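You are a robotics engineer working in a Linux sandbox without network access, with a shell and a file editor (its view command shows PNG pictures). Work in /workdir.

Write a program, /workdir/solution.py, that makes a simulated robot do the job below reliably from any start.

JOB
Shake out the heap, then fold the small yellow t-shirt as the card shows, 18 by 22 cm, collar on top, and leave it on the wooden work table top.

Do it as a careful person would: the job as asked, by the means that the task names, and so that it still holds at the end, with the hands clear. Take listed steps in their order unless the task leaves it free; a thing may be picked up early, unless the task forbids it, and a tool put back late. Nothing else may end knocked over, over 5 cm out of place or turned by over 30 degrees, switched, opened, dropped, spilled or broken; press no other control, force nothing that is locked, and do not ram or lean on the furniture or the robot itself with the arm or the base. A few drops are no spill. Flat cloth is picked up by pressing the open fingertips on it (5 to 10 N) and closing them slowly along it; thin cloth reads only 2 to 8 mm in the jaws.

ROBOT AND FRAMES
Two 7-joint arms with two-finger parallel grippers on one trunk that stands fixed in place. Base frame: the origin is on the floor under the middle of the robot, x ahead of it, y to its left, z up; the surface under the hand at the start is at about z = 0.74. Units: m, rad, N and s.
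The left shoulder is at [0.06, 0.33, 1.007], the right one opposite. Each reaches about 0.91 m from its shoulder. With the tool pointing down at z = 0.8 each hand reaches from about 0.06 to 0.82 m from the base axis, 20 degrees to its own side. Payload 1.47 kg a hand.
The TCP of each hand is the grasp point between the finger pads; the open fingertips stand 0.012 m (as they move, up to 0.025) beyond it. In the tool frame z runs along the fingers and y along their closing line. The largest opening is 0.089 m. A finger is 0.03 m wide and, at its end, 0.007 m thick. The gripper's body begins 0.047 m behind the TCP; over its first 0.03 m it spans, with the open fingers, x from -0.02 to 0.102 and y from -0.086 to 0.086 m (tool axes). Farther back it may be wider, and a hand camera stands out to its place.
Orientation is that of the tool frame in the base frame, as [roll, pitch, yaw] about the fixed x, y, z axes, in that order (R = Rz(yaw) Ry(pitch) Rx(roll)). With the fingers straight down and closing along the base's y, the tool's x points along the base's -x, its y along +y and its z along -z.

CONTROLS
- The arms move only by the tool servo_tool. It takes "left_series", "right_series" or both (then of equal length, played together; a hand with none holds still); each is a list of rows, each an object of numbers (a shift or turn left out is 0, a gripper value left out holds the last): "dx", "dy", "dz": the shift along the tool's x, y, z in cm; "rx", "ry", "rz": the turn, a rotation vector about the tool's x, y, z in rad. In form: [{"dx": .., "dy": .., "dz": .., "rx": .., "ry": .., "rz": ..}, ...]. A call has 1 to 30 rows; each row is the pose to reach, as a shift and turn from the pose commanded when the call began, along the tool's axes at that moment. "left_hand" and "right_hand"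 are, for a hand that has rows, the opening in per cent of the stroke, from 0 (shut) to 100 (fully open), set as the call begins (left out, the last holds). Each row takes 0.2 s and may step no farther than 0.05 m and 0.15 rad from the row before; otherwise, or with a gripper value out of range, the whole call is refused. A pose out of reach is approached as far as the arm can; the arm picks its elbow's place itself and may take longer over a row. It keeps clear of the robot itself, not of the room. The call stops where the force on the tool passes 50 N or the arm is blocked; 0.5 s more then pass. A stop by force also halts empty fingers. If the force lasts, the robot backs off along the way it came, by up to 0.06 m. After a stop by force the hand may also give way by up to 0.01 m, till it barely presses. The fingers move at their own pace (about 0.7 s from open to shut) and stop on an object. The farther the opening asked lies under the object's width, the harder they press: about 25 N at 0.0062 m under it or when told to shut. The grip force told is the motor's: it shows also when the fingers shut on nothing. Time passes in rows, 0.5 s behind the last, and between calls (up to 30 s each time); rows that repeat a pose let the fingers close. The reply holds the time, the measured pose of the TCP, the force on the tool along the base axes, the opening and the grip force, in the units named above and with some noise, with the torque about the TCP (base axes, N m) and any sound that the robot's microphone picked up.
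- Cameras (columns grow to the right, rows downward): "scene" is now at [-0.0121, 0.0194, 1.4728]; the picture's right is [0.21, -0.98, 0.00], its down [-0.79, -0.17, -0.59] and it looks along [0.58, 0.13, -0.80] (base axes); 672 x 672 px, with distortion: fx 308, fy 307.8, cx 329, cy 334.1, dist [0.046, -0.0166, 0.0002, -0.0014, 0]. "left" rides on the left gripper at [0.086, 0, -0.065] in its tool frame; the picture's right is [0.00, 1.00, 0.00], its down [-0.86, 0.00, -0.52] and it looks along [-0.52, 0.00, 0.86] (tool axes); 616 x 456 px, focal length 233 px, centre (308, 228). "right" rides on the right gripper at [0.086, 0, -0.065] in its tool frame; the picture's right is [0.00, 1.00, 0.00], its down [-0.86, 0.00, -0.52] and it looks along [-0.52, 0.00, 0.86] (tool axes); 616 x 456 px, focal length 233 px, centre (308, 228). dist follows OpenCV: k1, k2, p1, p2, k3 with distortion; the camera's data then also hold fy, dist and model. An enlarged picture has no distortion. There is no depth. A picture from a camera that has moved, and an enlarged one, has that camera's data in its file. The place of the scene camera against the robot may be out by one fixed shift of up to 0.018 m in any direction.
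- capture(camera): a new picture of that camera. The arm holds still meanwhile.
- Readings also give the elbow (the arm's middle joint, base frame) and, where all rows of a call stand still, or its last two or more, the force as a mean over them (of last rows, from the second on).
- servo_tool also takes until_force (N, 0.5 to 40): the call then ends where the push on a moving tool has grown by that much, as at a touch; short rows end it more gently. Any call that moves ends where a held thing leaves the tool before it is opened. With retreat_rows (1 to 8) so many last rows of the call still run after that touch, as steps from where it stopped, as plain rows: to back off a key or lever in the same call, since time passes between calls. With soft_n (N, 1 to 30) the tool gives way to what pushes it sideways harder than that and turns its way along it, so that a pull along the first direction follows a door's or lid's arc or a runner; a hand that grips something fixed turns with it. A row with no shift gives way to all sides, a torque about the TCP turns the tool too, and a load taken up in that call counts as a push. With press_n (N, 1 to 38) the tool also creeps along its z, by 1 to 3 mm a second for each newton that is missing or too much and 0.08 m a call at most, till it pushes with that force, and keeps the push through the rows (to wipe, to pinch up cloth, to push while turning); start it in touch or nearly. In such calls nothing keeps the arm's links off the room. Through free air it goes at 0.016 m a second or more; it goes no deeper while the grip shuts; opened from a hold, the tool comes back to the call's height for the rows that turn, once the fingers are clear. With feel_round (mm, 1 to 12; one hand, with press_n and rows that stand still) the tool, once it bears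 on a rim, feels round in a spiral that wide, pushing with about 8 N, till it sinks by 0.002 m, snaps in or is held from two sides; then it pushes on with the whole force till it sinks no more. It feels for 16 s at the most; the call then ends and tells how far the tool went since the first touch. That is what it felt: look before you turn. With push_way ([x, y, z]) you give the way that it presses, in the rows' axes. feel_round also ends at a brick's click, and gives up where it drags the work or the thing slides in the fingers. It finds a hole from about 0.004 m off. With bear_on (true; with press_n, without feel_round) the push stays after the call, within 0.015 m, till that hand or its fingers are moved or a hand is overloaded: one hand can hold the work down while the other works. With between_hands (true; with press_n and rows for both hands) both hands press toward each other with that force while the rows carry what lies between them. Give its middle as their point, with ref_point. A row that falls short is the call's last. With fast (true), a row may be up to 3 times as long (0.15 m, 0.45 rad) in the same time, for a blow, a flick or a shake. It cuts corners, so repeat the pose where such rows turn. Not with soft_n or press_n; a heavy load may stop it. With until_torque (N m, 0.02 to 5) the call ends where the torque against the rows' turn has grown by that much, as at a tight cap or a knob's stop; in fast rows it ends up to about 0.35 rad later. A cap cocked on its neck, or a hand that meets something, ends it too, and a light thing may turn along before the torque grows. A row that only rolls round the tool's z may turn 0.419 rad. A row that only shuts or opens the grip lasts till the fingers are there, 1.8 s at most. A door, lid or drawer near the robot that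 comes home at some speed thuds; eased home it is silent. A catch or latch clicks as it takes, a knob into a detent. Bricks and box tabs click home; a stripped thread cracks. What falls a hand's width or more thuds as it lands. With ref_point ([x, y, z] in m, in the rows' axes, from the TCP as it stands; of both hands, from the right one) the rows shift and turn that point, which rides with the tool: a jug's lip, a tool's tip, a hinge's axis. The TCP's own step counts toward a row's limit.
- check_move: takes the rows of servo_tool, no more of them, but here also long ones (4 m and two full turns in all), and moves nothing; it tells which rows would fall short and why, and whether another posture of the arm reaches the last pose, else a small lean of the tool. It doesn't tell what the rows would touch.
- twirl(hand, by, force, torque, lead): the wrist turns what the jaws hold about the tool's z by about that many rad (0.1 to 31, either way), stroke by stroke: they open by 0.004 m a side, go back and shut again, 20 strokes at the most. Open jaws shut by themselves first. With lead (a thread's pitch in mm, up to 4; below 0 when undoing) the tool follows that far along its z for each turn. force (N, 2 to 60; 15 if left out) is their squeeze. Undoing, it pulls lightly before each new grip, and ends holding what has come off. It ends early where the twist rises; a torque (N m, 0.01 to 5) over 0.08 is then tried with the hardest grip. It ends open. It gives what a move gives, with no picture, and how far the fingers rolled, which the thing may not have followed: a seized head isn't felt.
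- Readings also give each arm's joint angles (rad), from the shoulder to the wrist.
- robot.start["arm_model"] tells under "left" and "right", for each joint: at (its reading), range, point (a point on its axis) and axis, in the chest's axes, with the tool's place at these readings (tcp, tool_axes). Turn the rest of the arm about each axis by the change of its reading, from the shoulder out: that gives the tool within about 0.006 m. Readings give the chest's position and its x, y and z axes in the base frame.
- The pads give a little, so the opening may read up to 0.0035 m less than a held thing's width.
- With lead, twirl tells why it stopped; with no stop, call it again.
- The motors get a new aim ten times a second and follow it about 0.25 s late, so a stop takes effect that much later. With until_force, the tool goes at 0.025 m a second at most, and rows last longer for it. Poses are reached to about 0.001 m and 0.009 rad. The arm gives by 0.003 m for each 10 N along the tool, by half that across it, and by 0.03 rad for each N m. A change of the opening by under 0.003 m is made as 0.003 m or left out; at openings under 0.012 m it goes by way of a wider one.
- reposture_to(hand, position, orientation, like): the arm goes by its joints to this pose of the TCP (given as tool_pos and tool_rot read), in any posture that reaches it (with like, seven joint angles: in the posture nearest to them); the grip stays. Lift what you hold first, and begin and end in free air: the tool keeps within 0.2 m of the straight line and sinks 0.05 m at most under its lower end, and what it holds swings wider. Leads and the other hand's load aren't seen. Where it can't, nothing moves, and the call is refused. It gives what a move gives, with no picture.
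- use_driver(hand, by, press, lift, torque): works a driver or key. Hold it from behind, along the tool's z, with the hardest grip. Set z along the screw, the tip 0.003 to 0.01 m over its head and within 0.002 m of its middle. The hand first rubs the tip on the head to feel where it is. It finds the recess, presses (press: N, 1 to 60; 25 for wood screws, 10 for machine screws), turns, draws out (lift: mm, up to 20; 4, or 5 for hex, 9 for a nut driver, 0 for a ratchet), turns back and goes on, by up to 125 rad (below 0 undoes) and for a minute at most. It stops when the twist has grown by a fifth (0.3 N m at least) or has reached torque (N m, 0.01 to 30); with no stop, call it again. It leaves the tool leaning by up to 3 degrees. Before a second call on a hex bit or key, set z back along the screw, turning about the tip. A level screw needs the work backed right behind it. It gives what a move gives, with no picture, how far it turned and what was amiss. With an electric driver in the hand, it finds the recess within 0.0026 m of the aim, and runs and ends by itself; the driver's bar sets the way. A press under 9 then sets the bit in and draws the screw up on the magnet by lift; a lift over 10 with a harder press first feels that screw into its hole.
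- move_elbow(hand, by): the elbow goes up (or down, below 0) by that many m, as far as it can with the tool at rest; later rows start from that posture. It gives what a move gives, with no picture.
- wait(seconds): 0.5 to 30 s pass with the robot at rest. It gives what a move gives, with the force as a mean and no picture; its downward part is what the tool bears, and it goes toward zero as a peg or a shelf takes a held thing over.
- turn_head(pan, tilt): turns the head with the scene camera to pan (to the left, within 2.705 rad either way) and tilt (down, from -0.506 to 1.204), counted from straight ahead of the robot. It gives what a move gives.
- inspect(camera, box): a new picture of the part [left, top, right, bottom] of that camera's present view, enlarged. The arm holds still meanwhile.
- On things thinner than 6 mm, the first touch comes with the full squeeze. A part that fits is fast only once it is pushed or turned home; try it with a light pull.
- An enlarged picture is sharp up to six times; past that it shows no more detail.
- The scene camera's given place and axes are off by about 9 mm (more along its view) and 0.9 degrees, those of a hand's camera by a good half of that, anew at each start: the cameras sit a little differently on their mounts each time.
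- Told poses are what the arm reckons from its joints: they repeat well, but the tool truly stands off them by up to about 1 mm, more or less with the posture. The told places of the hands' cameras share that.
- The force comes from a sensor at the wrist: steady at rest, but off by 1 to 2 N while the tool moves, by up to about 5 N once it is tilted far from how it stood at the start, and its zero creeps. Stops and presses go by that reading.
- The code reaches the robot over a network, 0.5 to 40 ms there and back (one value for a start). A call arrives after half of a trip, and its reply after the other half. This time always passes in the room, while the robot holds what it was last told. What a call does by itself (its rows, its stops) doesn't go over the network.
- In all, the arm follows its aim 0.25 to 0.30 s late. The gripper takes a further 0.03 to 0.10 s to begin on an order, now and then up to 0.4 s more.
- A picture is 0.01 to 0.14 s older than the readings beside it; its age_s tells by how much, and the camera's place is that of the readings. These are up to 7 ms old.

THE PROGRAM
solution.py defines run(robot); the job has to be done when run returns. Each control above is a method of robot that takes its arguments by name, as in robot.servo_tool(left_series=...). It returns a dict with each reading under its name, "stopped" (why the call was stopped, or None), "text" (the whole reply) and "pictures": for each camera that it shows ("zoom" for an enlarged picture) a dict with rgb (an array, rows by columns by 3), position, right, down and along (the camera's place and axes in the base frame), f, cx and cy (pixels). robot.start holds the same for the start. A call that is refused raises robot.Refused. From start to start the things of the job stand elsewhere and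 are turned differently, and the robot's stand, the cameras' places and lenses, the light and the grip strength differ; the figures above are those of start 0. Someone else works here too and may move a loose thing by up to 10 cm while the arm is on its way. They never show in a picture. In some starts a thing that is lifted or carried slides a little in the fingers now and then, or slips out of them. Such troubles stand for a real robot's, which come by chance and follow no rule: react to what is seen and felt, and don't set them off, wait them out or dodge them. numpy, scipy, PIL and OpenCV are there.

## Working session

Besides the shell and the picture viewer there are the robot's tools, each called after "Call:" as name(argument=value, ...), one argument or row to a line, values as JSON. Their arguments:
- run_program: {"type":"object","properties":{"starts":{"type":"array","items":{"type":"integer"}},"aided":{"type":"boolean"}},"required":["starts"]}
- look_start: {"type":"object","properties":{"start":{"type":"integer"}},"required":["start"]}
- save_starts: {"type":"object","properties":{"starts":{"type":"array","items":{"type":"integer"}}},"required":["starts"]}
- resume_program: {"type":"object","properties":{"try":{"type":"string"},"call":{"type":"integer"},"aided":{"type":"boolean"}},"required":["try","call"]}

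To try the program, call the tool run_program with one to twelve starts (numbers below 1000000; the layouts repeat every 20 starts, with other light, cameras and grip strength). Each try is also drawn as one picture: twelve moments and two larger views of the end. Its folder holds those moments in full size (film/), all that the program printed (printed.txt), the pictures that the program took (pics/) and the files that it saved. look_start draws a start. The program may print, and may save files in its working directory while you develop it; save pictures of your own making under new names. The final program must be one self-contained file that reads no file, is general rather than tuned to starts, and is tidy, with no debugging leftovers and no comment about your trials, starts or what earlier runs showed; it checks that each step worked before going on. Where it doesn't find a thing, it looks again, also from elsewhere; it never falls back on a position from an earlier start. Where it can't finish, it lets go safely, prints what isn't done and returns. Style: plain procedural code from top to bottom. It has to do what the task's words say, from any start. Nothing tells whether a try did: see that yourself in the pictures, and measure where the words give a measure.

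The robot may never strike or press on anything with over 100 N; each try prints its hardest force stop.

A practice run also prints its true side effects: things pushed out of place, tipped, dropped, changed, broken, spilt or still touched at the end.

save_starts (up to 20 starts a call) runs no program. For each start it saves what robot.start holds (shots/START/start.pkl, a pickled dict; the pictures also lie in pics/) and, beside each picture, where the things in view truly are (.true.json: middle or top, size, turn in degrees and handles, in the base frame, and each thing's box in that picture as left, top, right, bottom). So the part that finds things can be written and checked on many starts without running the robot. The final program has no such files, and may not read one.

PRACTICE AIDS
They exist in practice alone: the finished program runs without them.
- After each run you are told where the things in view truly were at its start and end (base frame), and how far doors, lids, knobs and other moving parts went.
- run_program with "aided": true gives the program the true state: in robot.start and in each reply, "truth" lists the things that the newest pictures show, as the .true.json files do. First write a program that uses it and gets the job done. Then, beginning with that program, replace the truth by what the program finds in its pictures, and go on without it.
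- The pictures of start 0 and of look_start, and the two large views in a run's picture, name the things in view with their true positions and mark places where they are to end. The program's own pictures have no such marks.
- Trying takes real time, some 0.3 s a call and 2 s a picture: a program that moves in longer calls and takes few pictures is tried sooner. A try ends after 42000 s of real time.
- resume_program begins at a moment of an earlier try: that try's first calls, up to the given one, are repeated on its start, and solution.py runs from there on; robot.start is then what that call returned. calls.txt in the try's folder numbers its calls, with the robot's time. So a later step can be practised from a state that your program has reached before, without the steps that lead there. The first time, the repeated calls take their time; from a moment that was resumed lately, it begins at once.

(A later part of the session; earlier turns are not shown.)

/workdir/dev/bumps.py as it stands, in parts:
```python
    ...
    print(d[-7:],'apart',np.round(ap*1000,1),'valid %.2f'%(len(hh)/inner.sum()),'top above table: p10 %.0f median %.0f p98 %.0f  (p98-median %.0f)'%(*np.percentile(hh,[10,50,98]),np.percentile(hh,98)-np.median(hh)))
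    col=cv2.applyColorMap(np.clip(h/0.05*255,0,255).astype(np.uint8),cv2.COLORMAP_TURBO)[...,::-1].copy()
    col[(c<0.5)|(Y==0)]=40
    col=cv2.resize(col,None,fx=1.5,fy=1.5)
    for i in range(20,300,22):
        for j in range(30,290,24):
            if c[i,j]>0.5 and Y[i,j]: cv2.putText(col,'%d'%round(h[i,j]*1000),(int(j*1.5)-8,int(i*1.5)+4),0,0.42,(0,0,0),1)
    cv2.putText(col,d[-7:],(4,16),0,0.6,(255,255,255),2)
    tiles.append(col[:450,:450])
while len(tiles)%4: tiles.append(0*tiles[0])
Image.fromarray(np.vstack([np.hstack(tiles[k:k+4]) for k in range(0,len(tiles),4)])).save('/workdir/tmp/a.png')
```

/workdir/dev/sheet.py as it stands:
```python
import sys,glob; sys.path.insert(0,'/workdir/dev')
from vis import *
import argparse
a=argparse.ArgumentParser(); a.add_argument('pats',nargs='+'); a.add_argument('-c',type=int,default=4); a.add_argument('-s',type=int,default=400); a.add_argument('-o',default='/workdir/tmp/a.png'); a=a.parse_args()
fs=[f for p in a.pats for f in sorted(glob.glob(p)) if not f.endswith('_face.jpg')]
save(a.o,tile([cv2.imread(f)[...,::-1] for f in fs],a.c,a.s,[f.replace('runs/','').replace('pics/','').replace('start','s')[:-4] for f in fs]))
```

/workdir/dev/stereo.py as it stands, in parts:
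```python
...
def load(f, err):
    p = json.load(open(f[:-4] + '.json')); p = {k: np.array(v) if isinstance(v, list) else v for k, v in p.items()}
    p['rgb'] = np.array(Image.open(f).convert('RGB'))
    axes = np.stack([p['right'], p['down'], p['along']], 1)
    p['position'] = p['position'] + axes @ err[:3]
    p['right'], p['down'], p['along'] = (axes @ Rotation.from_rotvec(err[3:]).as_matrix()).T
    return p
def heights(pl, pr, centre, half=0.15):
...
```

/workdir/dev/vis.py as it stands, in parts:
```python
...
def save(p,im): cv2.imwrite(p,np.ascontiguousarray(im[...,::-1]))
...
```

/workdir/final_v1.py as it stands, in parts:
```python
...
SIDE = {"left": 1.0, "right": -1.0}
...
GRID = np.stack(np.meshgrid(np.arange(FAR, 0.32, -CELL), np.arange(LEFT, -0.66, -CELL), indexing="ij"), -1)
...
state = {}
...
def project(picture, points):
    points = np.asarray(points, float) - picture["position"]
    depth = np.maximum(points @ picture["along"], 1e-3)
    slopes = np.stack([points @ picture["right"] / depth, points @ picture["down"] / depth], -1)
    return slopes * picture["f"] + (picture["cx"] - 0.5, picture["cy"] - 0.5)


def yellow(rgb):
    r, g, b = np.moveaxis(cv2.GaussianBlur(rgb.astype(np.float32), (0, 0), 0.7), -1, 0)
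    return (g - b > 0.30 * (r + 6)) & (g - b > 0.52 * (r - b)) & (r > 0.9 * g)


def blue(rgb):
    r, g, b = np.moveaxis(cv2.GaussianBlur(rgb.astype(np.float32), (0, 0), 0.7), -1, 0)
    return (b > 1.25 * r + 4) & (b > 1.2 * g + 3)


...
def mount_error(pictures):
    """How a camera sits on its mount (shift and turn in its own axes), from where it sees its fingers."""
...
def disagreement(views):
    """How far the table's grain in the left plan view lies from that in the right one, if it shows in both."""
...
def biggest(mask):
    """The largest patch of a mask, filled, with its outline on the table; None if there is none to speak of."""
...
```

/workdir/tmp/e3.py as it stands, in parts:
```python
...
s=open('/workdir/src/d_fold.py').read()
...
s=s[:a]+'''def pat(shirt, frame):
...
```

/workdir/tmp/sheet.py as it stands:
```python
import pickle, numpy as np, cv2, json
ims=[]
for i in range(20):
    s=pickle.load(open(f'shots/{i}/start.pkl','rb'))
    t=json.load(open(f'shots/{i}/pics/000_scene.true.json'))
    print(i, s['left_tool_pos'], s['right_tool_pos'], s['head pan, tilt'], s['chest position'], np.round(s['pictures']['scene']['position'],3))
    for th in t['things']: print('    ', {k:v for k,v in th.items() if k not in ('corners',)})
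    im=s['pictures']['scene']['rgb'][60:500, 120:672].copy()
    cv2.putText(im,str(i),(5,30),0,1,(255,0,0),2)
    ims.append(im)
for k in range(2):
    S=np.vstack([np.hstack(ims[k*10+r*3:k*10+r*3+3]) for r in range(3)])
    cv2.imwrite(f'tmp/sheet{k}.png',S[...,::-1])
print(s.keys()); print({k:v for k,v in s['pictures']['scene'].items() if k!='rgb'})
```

View /workdir/tmp/ends.png

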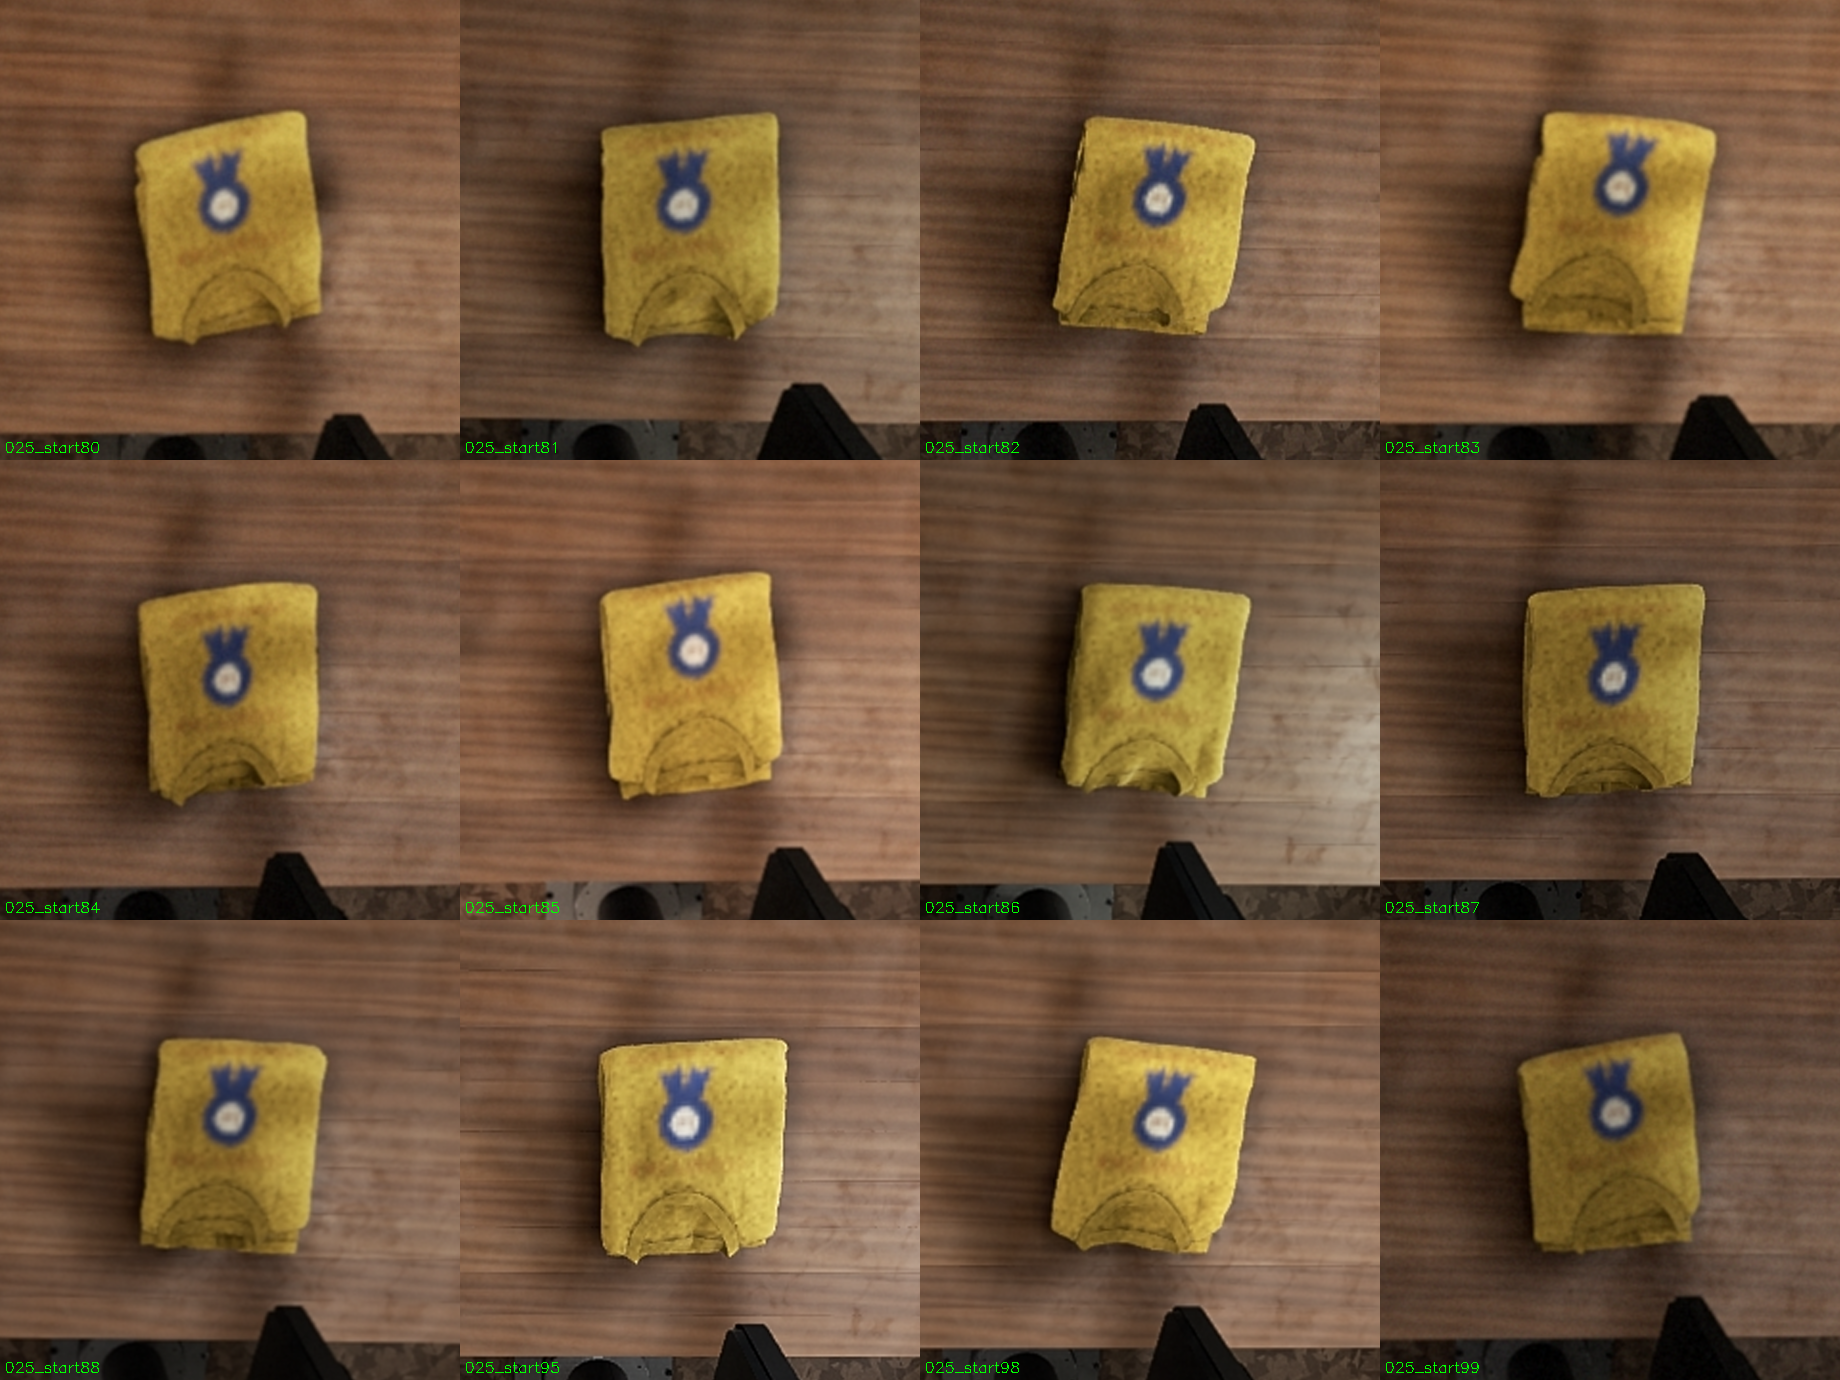

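View /workdir/tmp/bumps.png

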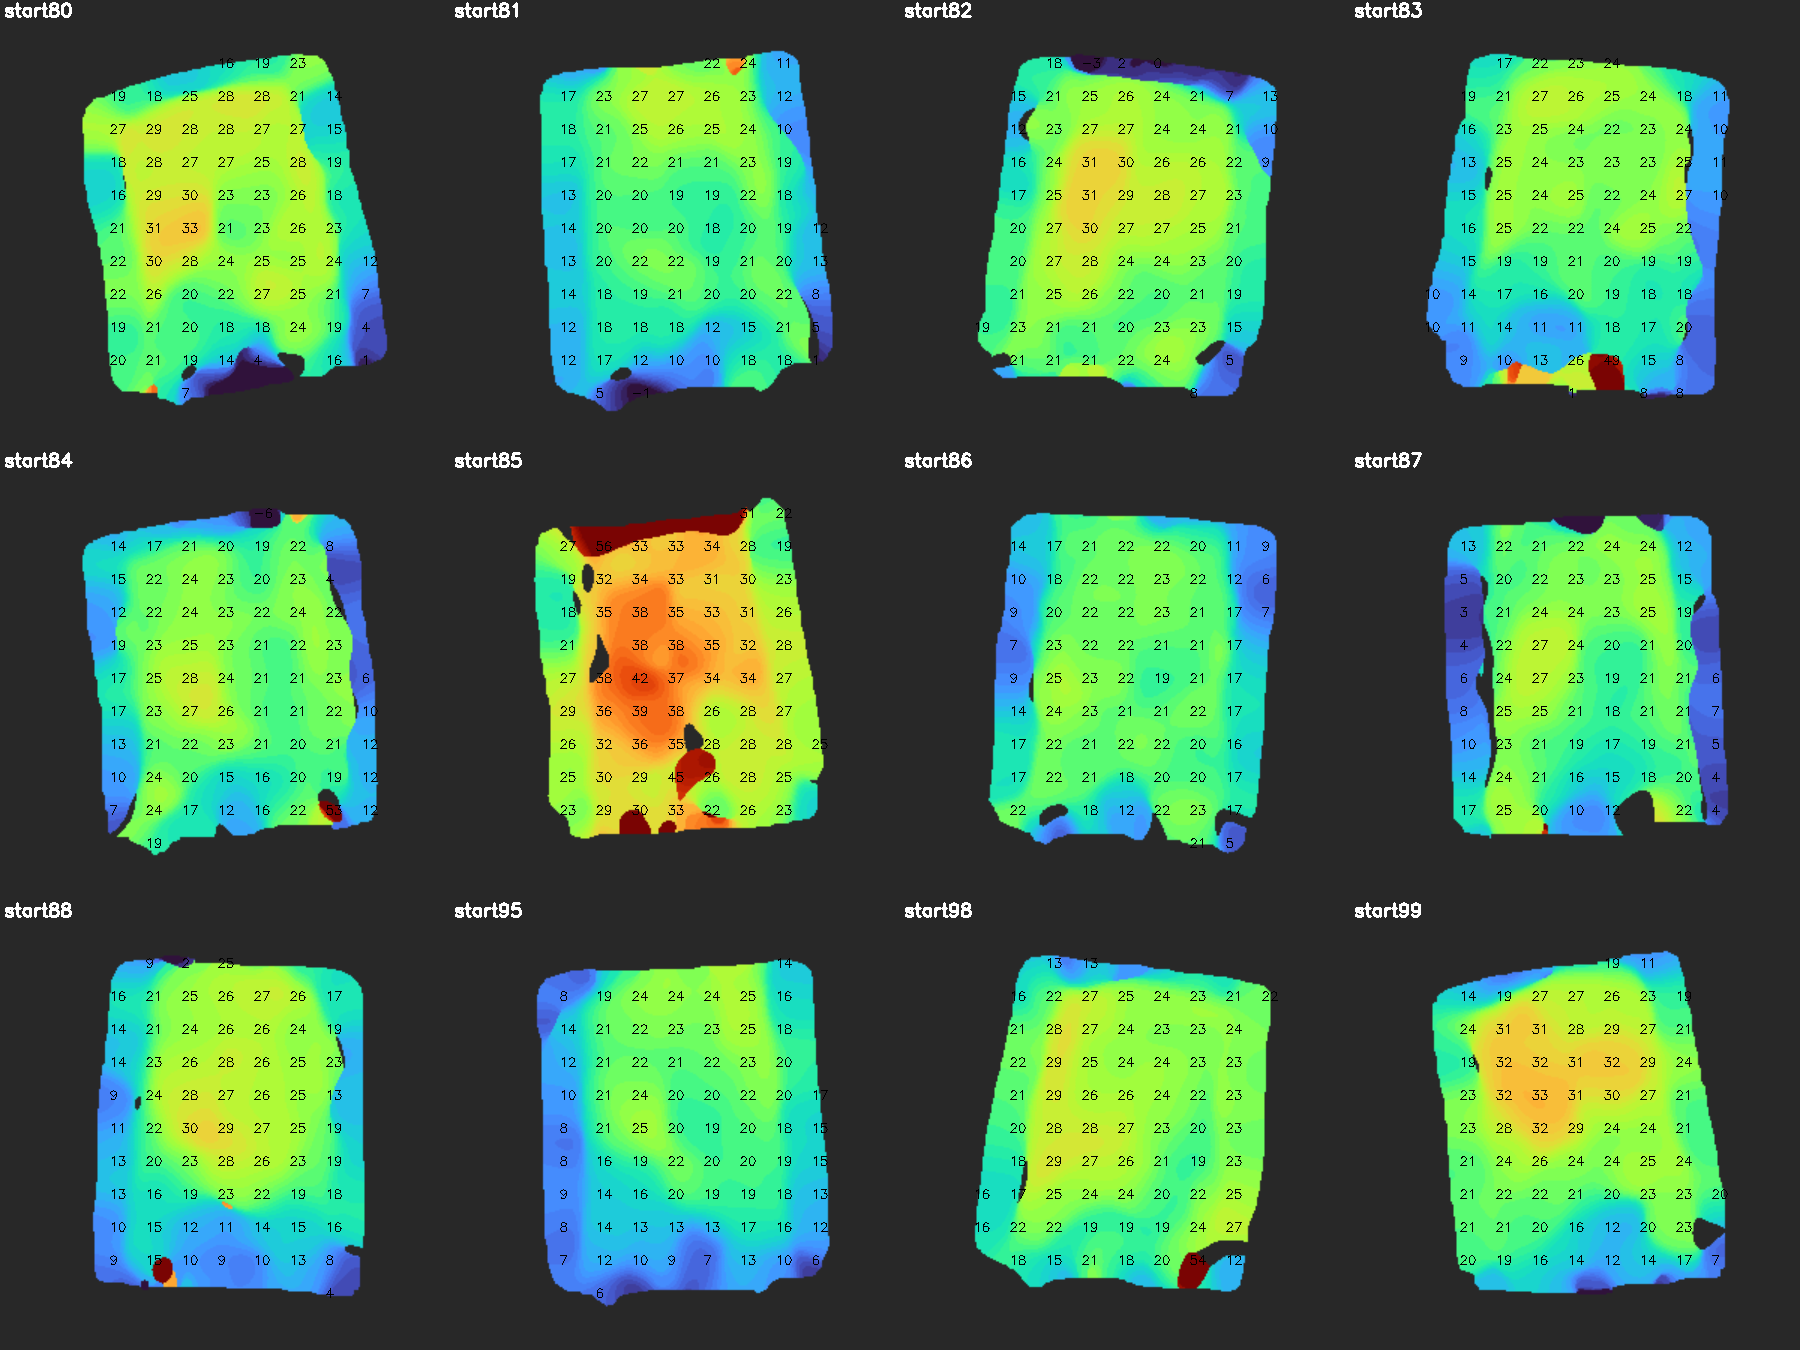

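View /workdir/runs/025_start98/film.png

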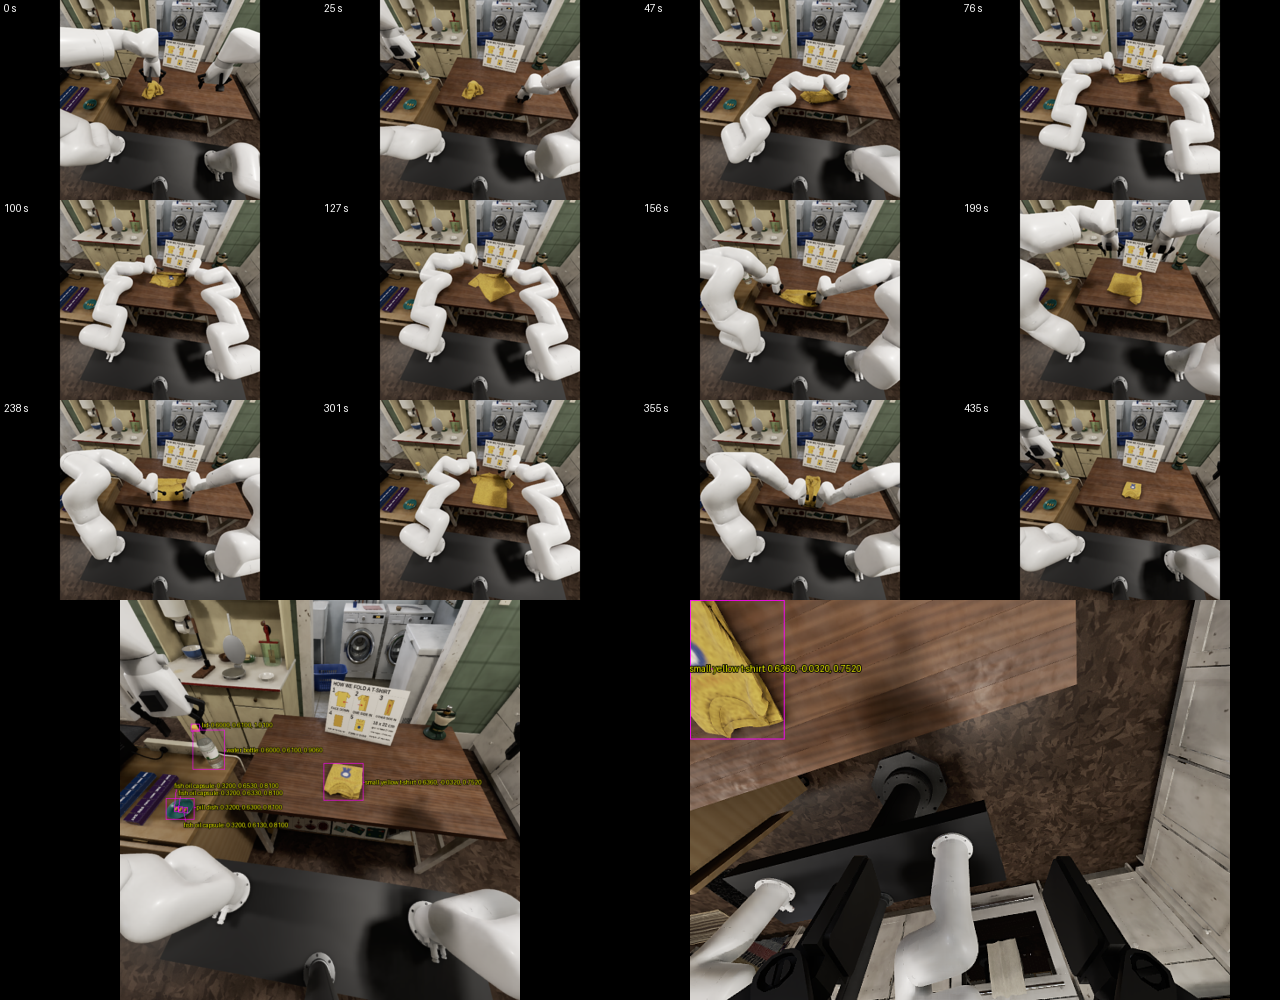

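```bash
cd /workdir; cat > tmp/b85.py <<'E'
import sys, glob, numpy as np, cv2
sys.path.insert(0,'/workdir'); sys.path.insert(0,'/workdir/dev')
from PIL import Image
import final_v1 as S
from stereo import load, heights
num=lambda s:int(s.split('/')[-1].split('_')[0])
def plan(p,z):
    px=S.project(p,np.dstack([S.GRID,np.full(S.GRID.shape[:2],z)])).astype(np.float32)
    return cv2.remap(p['rgb'],px[...,0],px[...,1],cv2.INTER_LINEAR),(px[...,1]<235)&(px[...,1]>1)&(abs(px[...,0]-308)<305)
d='/workdir/runs/025_start85'
F={h:sorted(glob.glob(d+'/pics/*_%s.png'%h),key=num) for h in S.HANDS}
E={h:S.mount_error([load(f,np.zeros(6)) for f in F[h][1:4]])[0] for h in S.HANDS}
S.state['edge']=0.42
aps=[]
for k in range(4,len(F['left'])):
    a=S.disagreement([plan(load(F[h][k],E[h]),0.74) for h in S.HANDS]); print(k,np.round(a*1000,1))
    if a.any(): aps.append(a)
ap=np.median(aps,0); print('use',ap*1000)
P={h:load(F[h][-1],E[h]) for h in S.HANDS}
for h in S.HANDS: P[h]['position']=P[h]['position']-np.append(ap*S.SIDE[h]/2,0)
c0=S.GRID[S.biggest(S.yellow(plan(P['left'],0.76)[0]))[0]].mean(0)
h,c,im=heights(P['left'],P['right'],c0)
Y=cv2.morphologyEx((S.yellow(im)|S.blue(im)).astype(np.uint8),cv2.MORPH_CLOSE,np.ones((35,35)))
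inner=cv2.erode(Y,np.ones((31,31)))>0
hh=h[inner&(c>0.6)]*1000
print('valid %.2f'%(len(hh)/inner.sum()),np.percentile(hh,[10,50,98]))
E
python3 tmp/b85.py; echo; awk '$2>35 && $2<260' runs/025_start98/calls.txt | awk '{printf "%s:%s:%s  ", $1,$2,substr($4,1,3)} END{print ""}'; python3 dev/sheet.py 'runs/025_start98/pics/*_left.png' -c 6 -s 310
```

```text
4 [-0. -0.]
5 [-0. -0.]
6 [-0. -0.]
7 [-0. -0.]
8 [-0. -0.]
9 [-0. -0.]
10 [-0. -0.]
11 [-0. -0.]
12 [ 0. -0.]
13 [-0. -0.]
14 [-0. -0.]
15 [0. 0.]
16 [-0. -0.]
17 [-0. -0.]
18 [-0. -0.]
19 [-0. -0.]
use nan

34:40.0:ser  35:43.9:ser  36:47.0:ser  37:49.1:ser  38:51.6:ser  39:53.0:ser  40:53.1:cap  41:53.1:cap  42:55.1:ser  43:56.6:ser  44:57.9:ser  45:63.8:ser  46:66.7:ser  47:68.2:ser  48:69.0:ser  49:70.9:ser  50:76.5:ser  51:78.5:ser  52:80.3:ser  53:81.0:ser  54:81.0:cap  55:81.0:cap  56:82.8:ser  57:84.2:ser  58:85.6:ser  59:87.3:ser  60:90.5:ser  61:92.0:ser  62:92.7:ser  63:94.6:ser  64:100.3:ser  65:103.3:ser  66:105.1:ser  67:105.8:ser  68:105.8:cap  69:105.8:cap  70:107.7:ser  71:109.0:ser  72:110.3:ser  73:112.5:ser  74:115.9:ser  75:117.4:ser  76:118.1:ser  77:120.0:ser  78:125.2:ser  79:127.4:ser  80:131.7:ser  81:136.0:ser  82:139.8:ser  83:141.8:ser  84:144.3:ser  85:145.9:ser  86:145.9:cap  87:145.9:cap  88:147.7:ser  89:149.0:ser  90:150.3:ser  91:156.2:ser  92:159.1:ser  93:159.9:ser  94:160.7:ser  95:161.4:ser  96:163.2:ser  97:168.9:ser  98:171.0:ser  99:173.7:ser  100:174.4:ser  101:174.4:cap  102:174.4:cap  103:176.1:ser  104:177.5:ser  105:178.8:ser  106:180.3:ser  107:182.9:ser  108:183.6:ser  109:184.5:ser  110:185.3:ser  111:186.8:ser  112:188.6:ser  113:193.8:ser  114:196.9:ser  115:199.3:ser  116:200.8:ser  117:200.8:cap  118:200.9:cap  119:203.2:ser  120:205.3:ser  121:206.6:ser  122:212.5:ser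  123:216.0:ser  124:217.5:ser  125:218.2:ser  126:218.9:ser  127:220.6:ser  128:225.4:ser  129:228.1:ser  130:230.6:ser  131:232.1:rep  132:232.8:ser  133:232.8:cap  134:232.9:cap  135:234.8:ser  136:236.9:ser  137:238.2:ser  138:239.7:ser  139:241.6:ser  140:243.1:ser  141:243.8:ser  142:244.5:ser  143:246.3:ser  144:251.2:ser  145:253.7:ser  146:256.2:ser  147:257.7:ser  148:257.7:cap  149:257.7:cap  150:259.6:ser  
numpy/_core/fromnumeric.py:3860: RuntimeWarning: Mean of empty slice.
  return _methods._mean(a, axis=axis, dtype=dtype,
numpy/_core/_methods.py:144: RuntimeWarning: invalid value encountered in scalar divide
  ret = ret.dtype.type(ret / rcount)
Traceback (most recent call last):
  File "/workdir/tmp/b85.py", line 20, in <module>
    for h in S.HANDS: P[h]['position']=P[h]['position']-np.append(ap*S.SIDE[h]/2,0)
                                       ~~~~~~~~~~~~~~~~^~~~~~~~~~~~~~~~~~~~~~~~~~~~
ValueError: operands could not be broadcast together with shapes (3,) (2,) 
```

View /workdir/tmp/a.png

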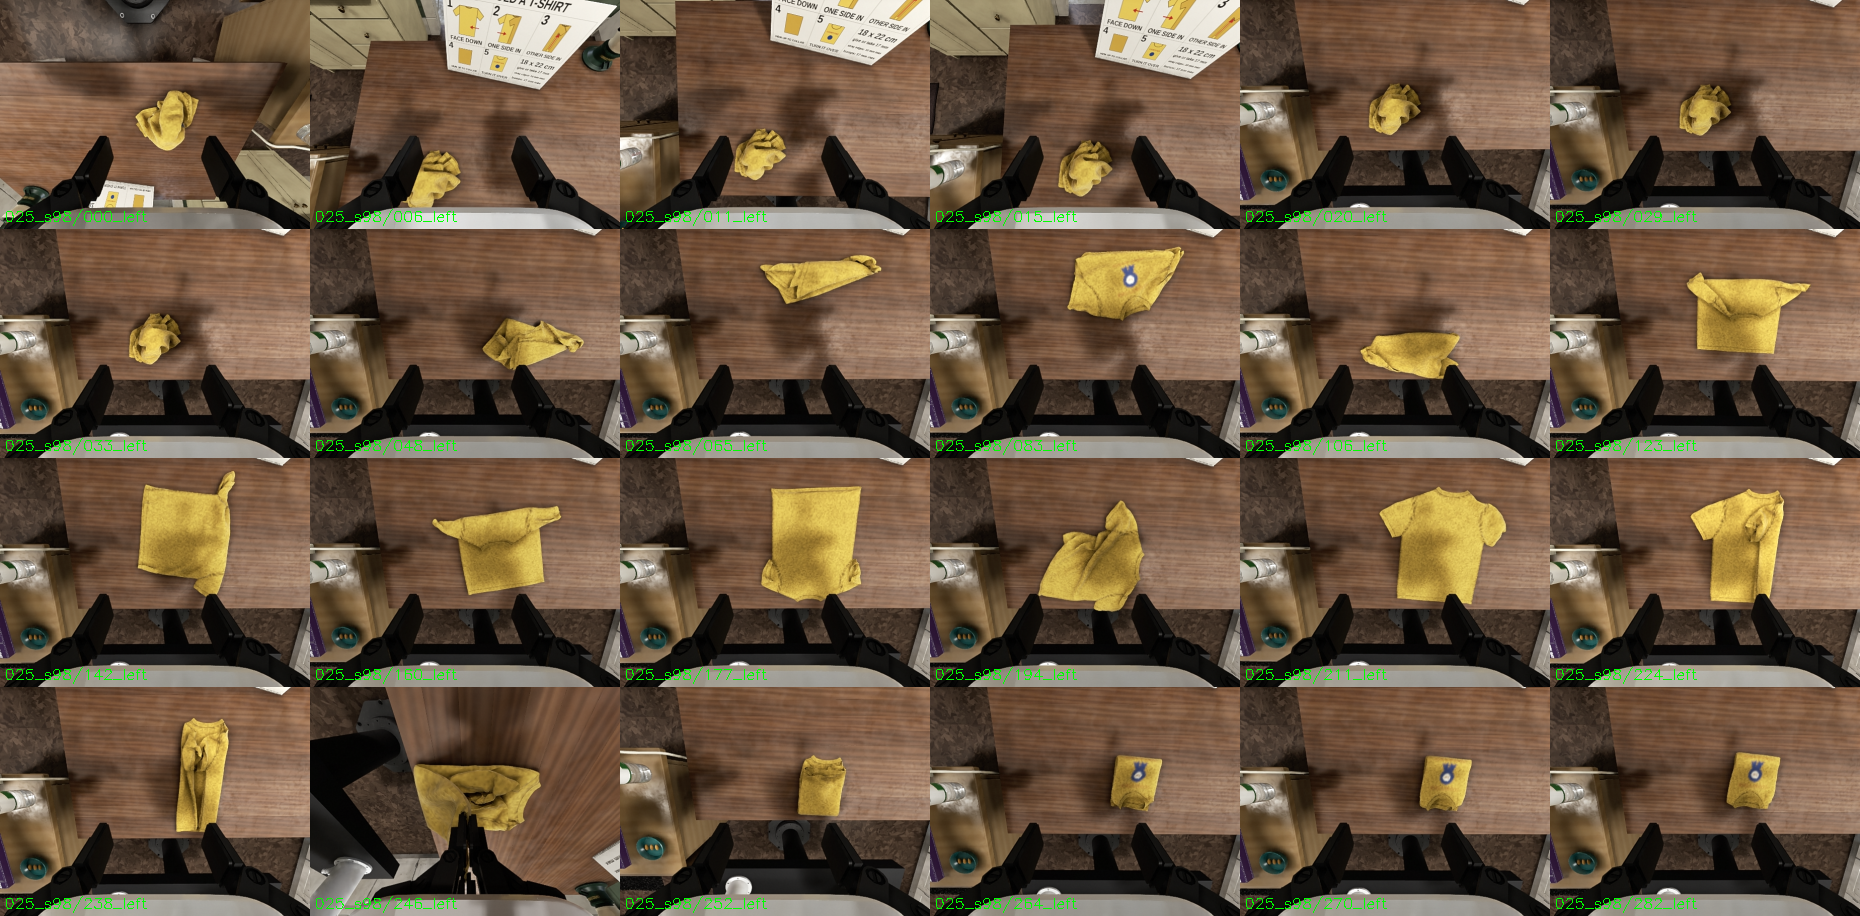

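```bash
cd /workdir; python3 - <<'E'
s=open('tmp/b85.py').read()
a=s.index("aps=[]"); b=s.index("P={h:load")
s=s[:a]+'''print('mount',{h:np.round(E[h]*1000,1) for h in S.HANDS})
best=None
for k in range(5,len(F['left'])):
    try: M=[S.biggest(S.yellow(plan(load(F[h][k],E[h]),0.744)[0]))[0] for h in S.HANDS]
    except TypeError: continue
    area=M[0].sum()*S.CELL**2; a=S.GRID[M[0]].mean(0)-S.GRID[M[1]].mean(0)
    print(k,round(area,3),np.round(a*1000,1))
    if best is None or area>best[0]: best=area,a
ap=best[1]; print('use',ap*1000)
'''+s[b:]+'''
col=cv2.applyColorMap(np.clip(h/0.05*255,0,255).astype(np.uint8),cv2.COLORMAP_TURBO)[...,::-1].copy()
col[(c<0.5)|(Y==0)]=40
col=cv2.resize(col,None,fx=2,fy=2)
for i in range(20,300,22):
    for j in range(30,290,24):
        if c[i,j]>0.5 and Y[i,j]: cv2.putText(col,'%d'%round(h[i,j]*1000),(j*2-8,i*2+4),0,0.5,(0,0,0),1)
Image.fromarray(col).save('/workdir/tmp/a.png')
'''
open('tmp/b85.py','w').write(s)
E
python3 tmp/b85.py; python3 dev/sheet.py 'runs/025_start*/film/11_*.png' -c 4 -s 460 -o tmp/b.png; cmp solution.py final_v1.py && echo same; grep -n "open(\|truth\|import" solution.py
```

```text
mount {'left': array([-3.2,  2. , -3.7, -0.7, -0.2,  3.3]), 'right': array([ 5.3, -1.4, -3.2, -0. ,  0.1, -5.9])}
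5 0.032 [ -6.3 -19.7]
6 0.032 [ -6.1 -19.1]
7 0.06 [  0.5 -15.8]
8 0.061 [ -2.4 -10. ]
9 0.094 [-1.8 -8.9]
10 0.132 [-2.9 -6.7]
11 0.117 [  1.4 -12.5]
12 0.151 [-1.5 -8.2]
13 0.113 [-2.3 -8.1]
14 0.075 [-2.3 -8.6]
15 0.045 [ -1.6 -36. ]
16 0.04 [ -2.9 -12.7]
17 0.038 [ -0.6 -13.8]
18 0.038 [ -0.5 -14. ]
19 0.04 [ -1.3 -11.4]
use [-1.53969913 -8.1837224 ]
valid 0.98 [14. 20. 29.]
same
2:from contextlib import suppress
4:import cv2
5:import numpy as np
6:from scipy.optimize import least_squares, minimize
7:from scipy.spatial.transform import Rotation
```

View /workdir/tmp/a.png

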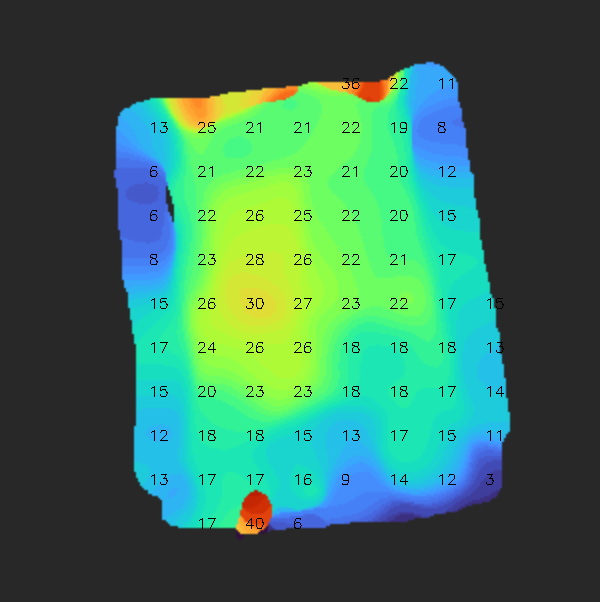

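View /workdir/tmp/b.png

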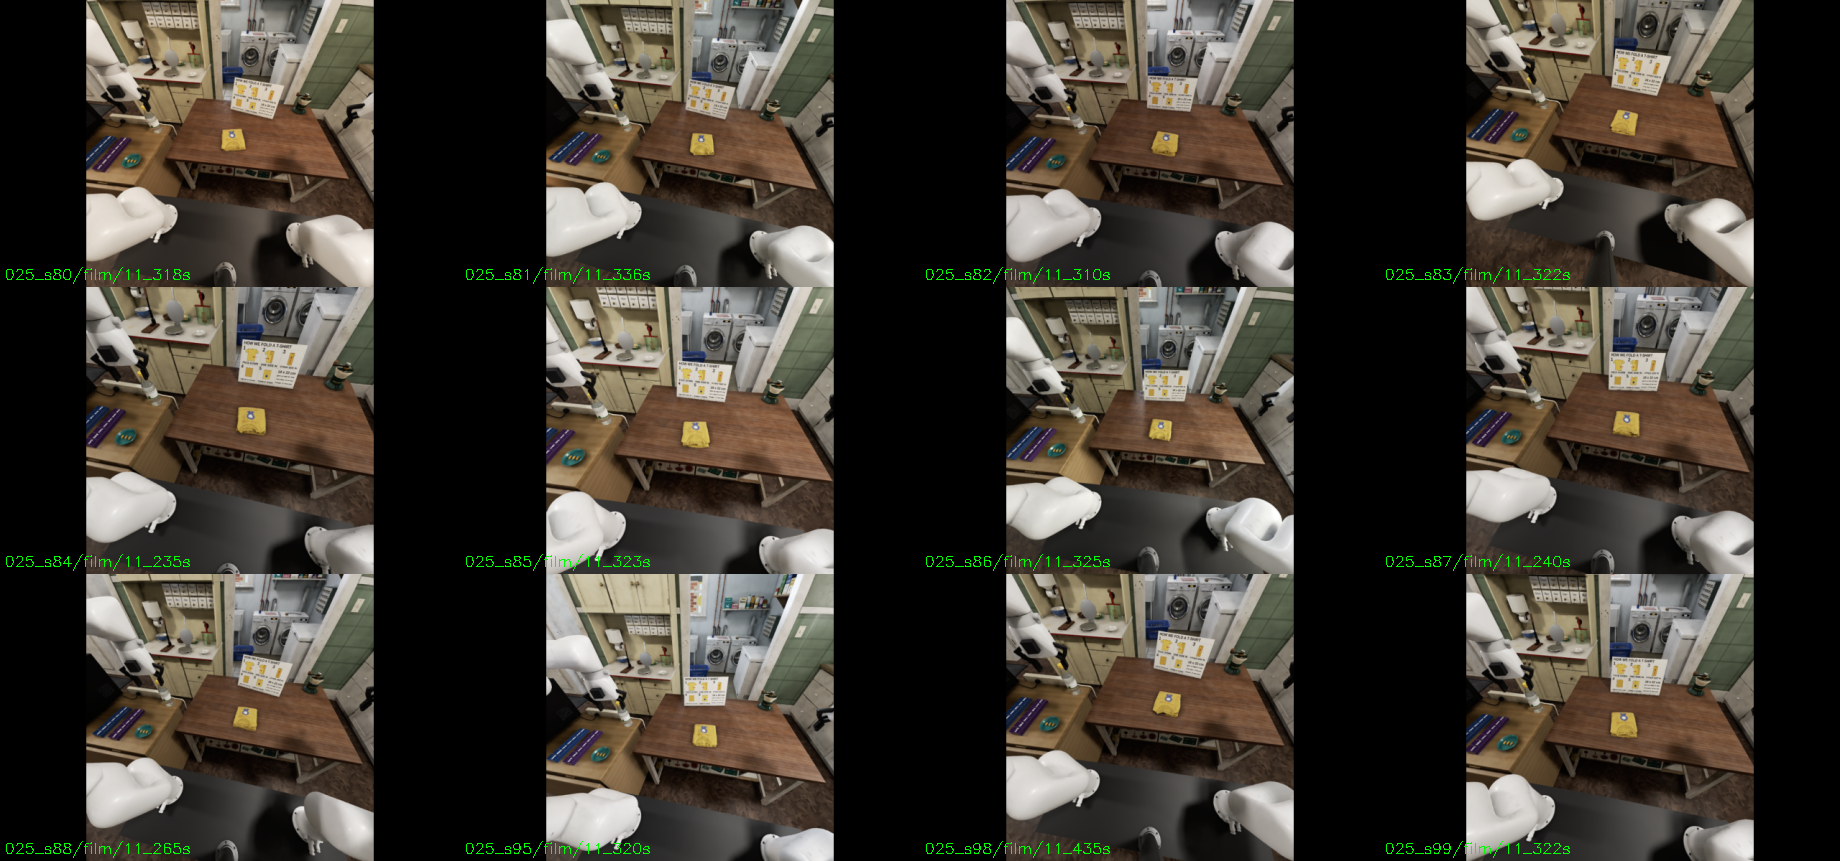

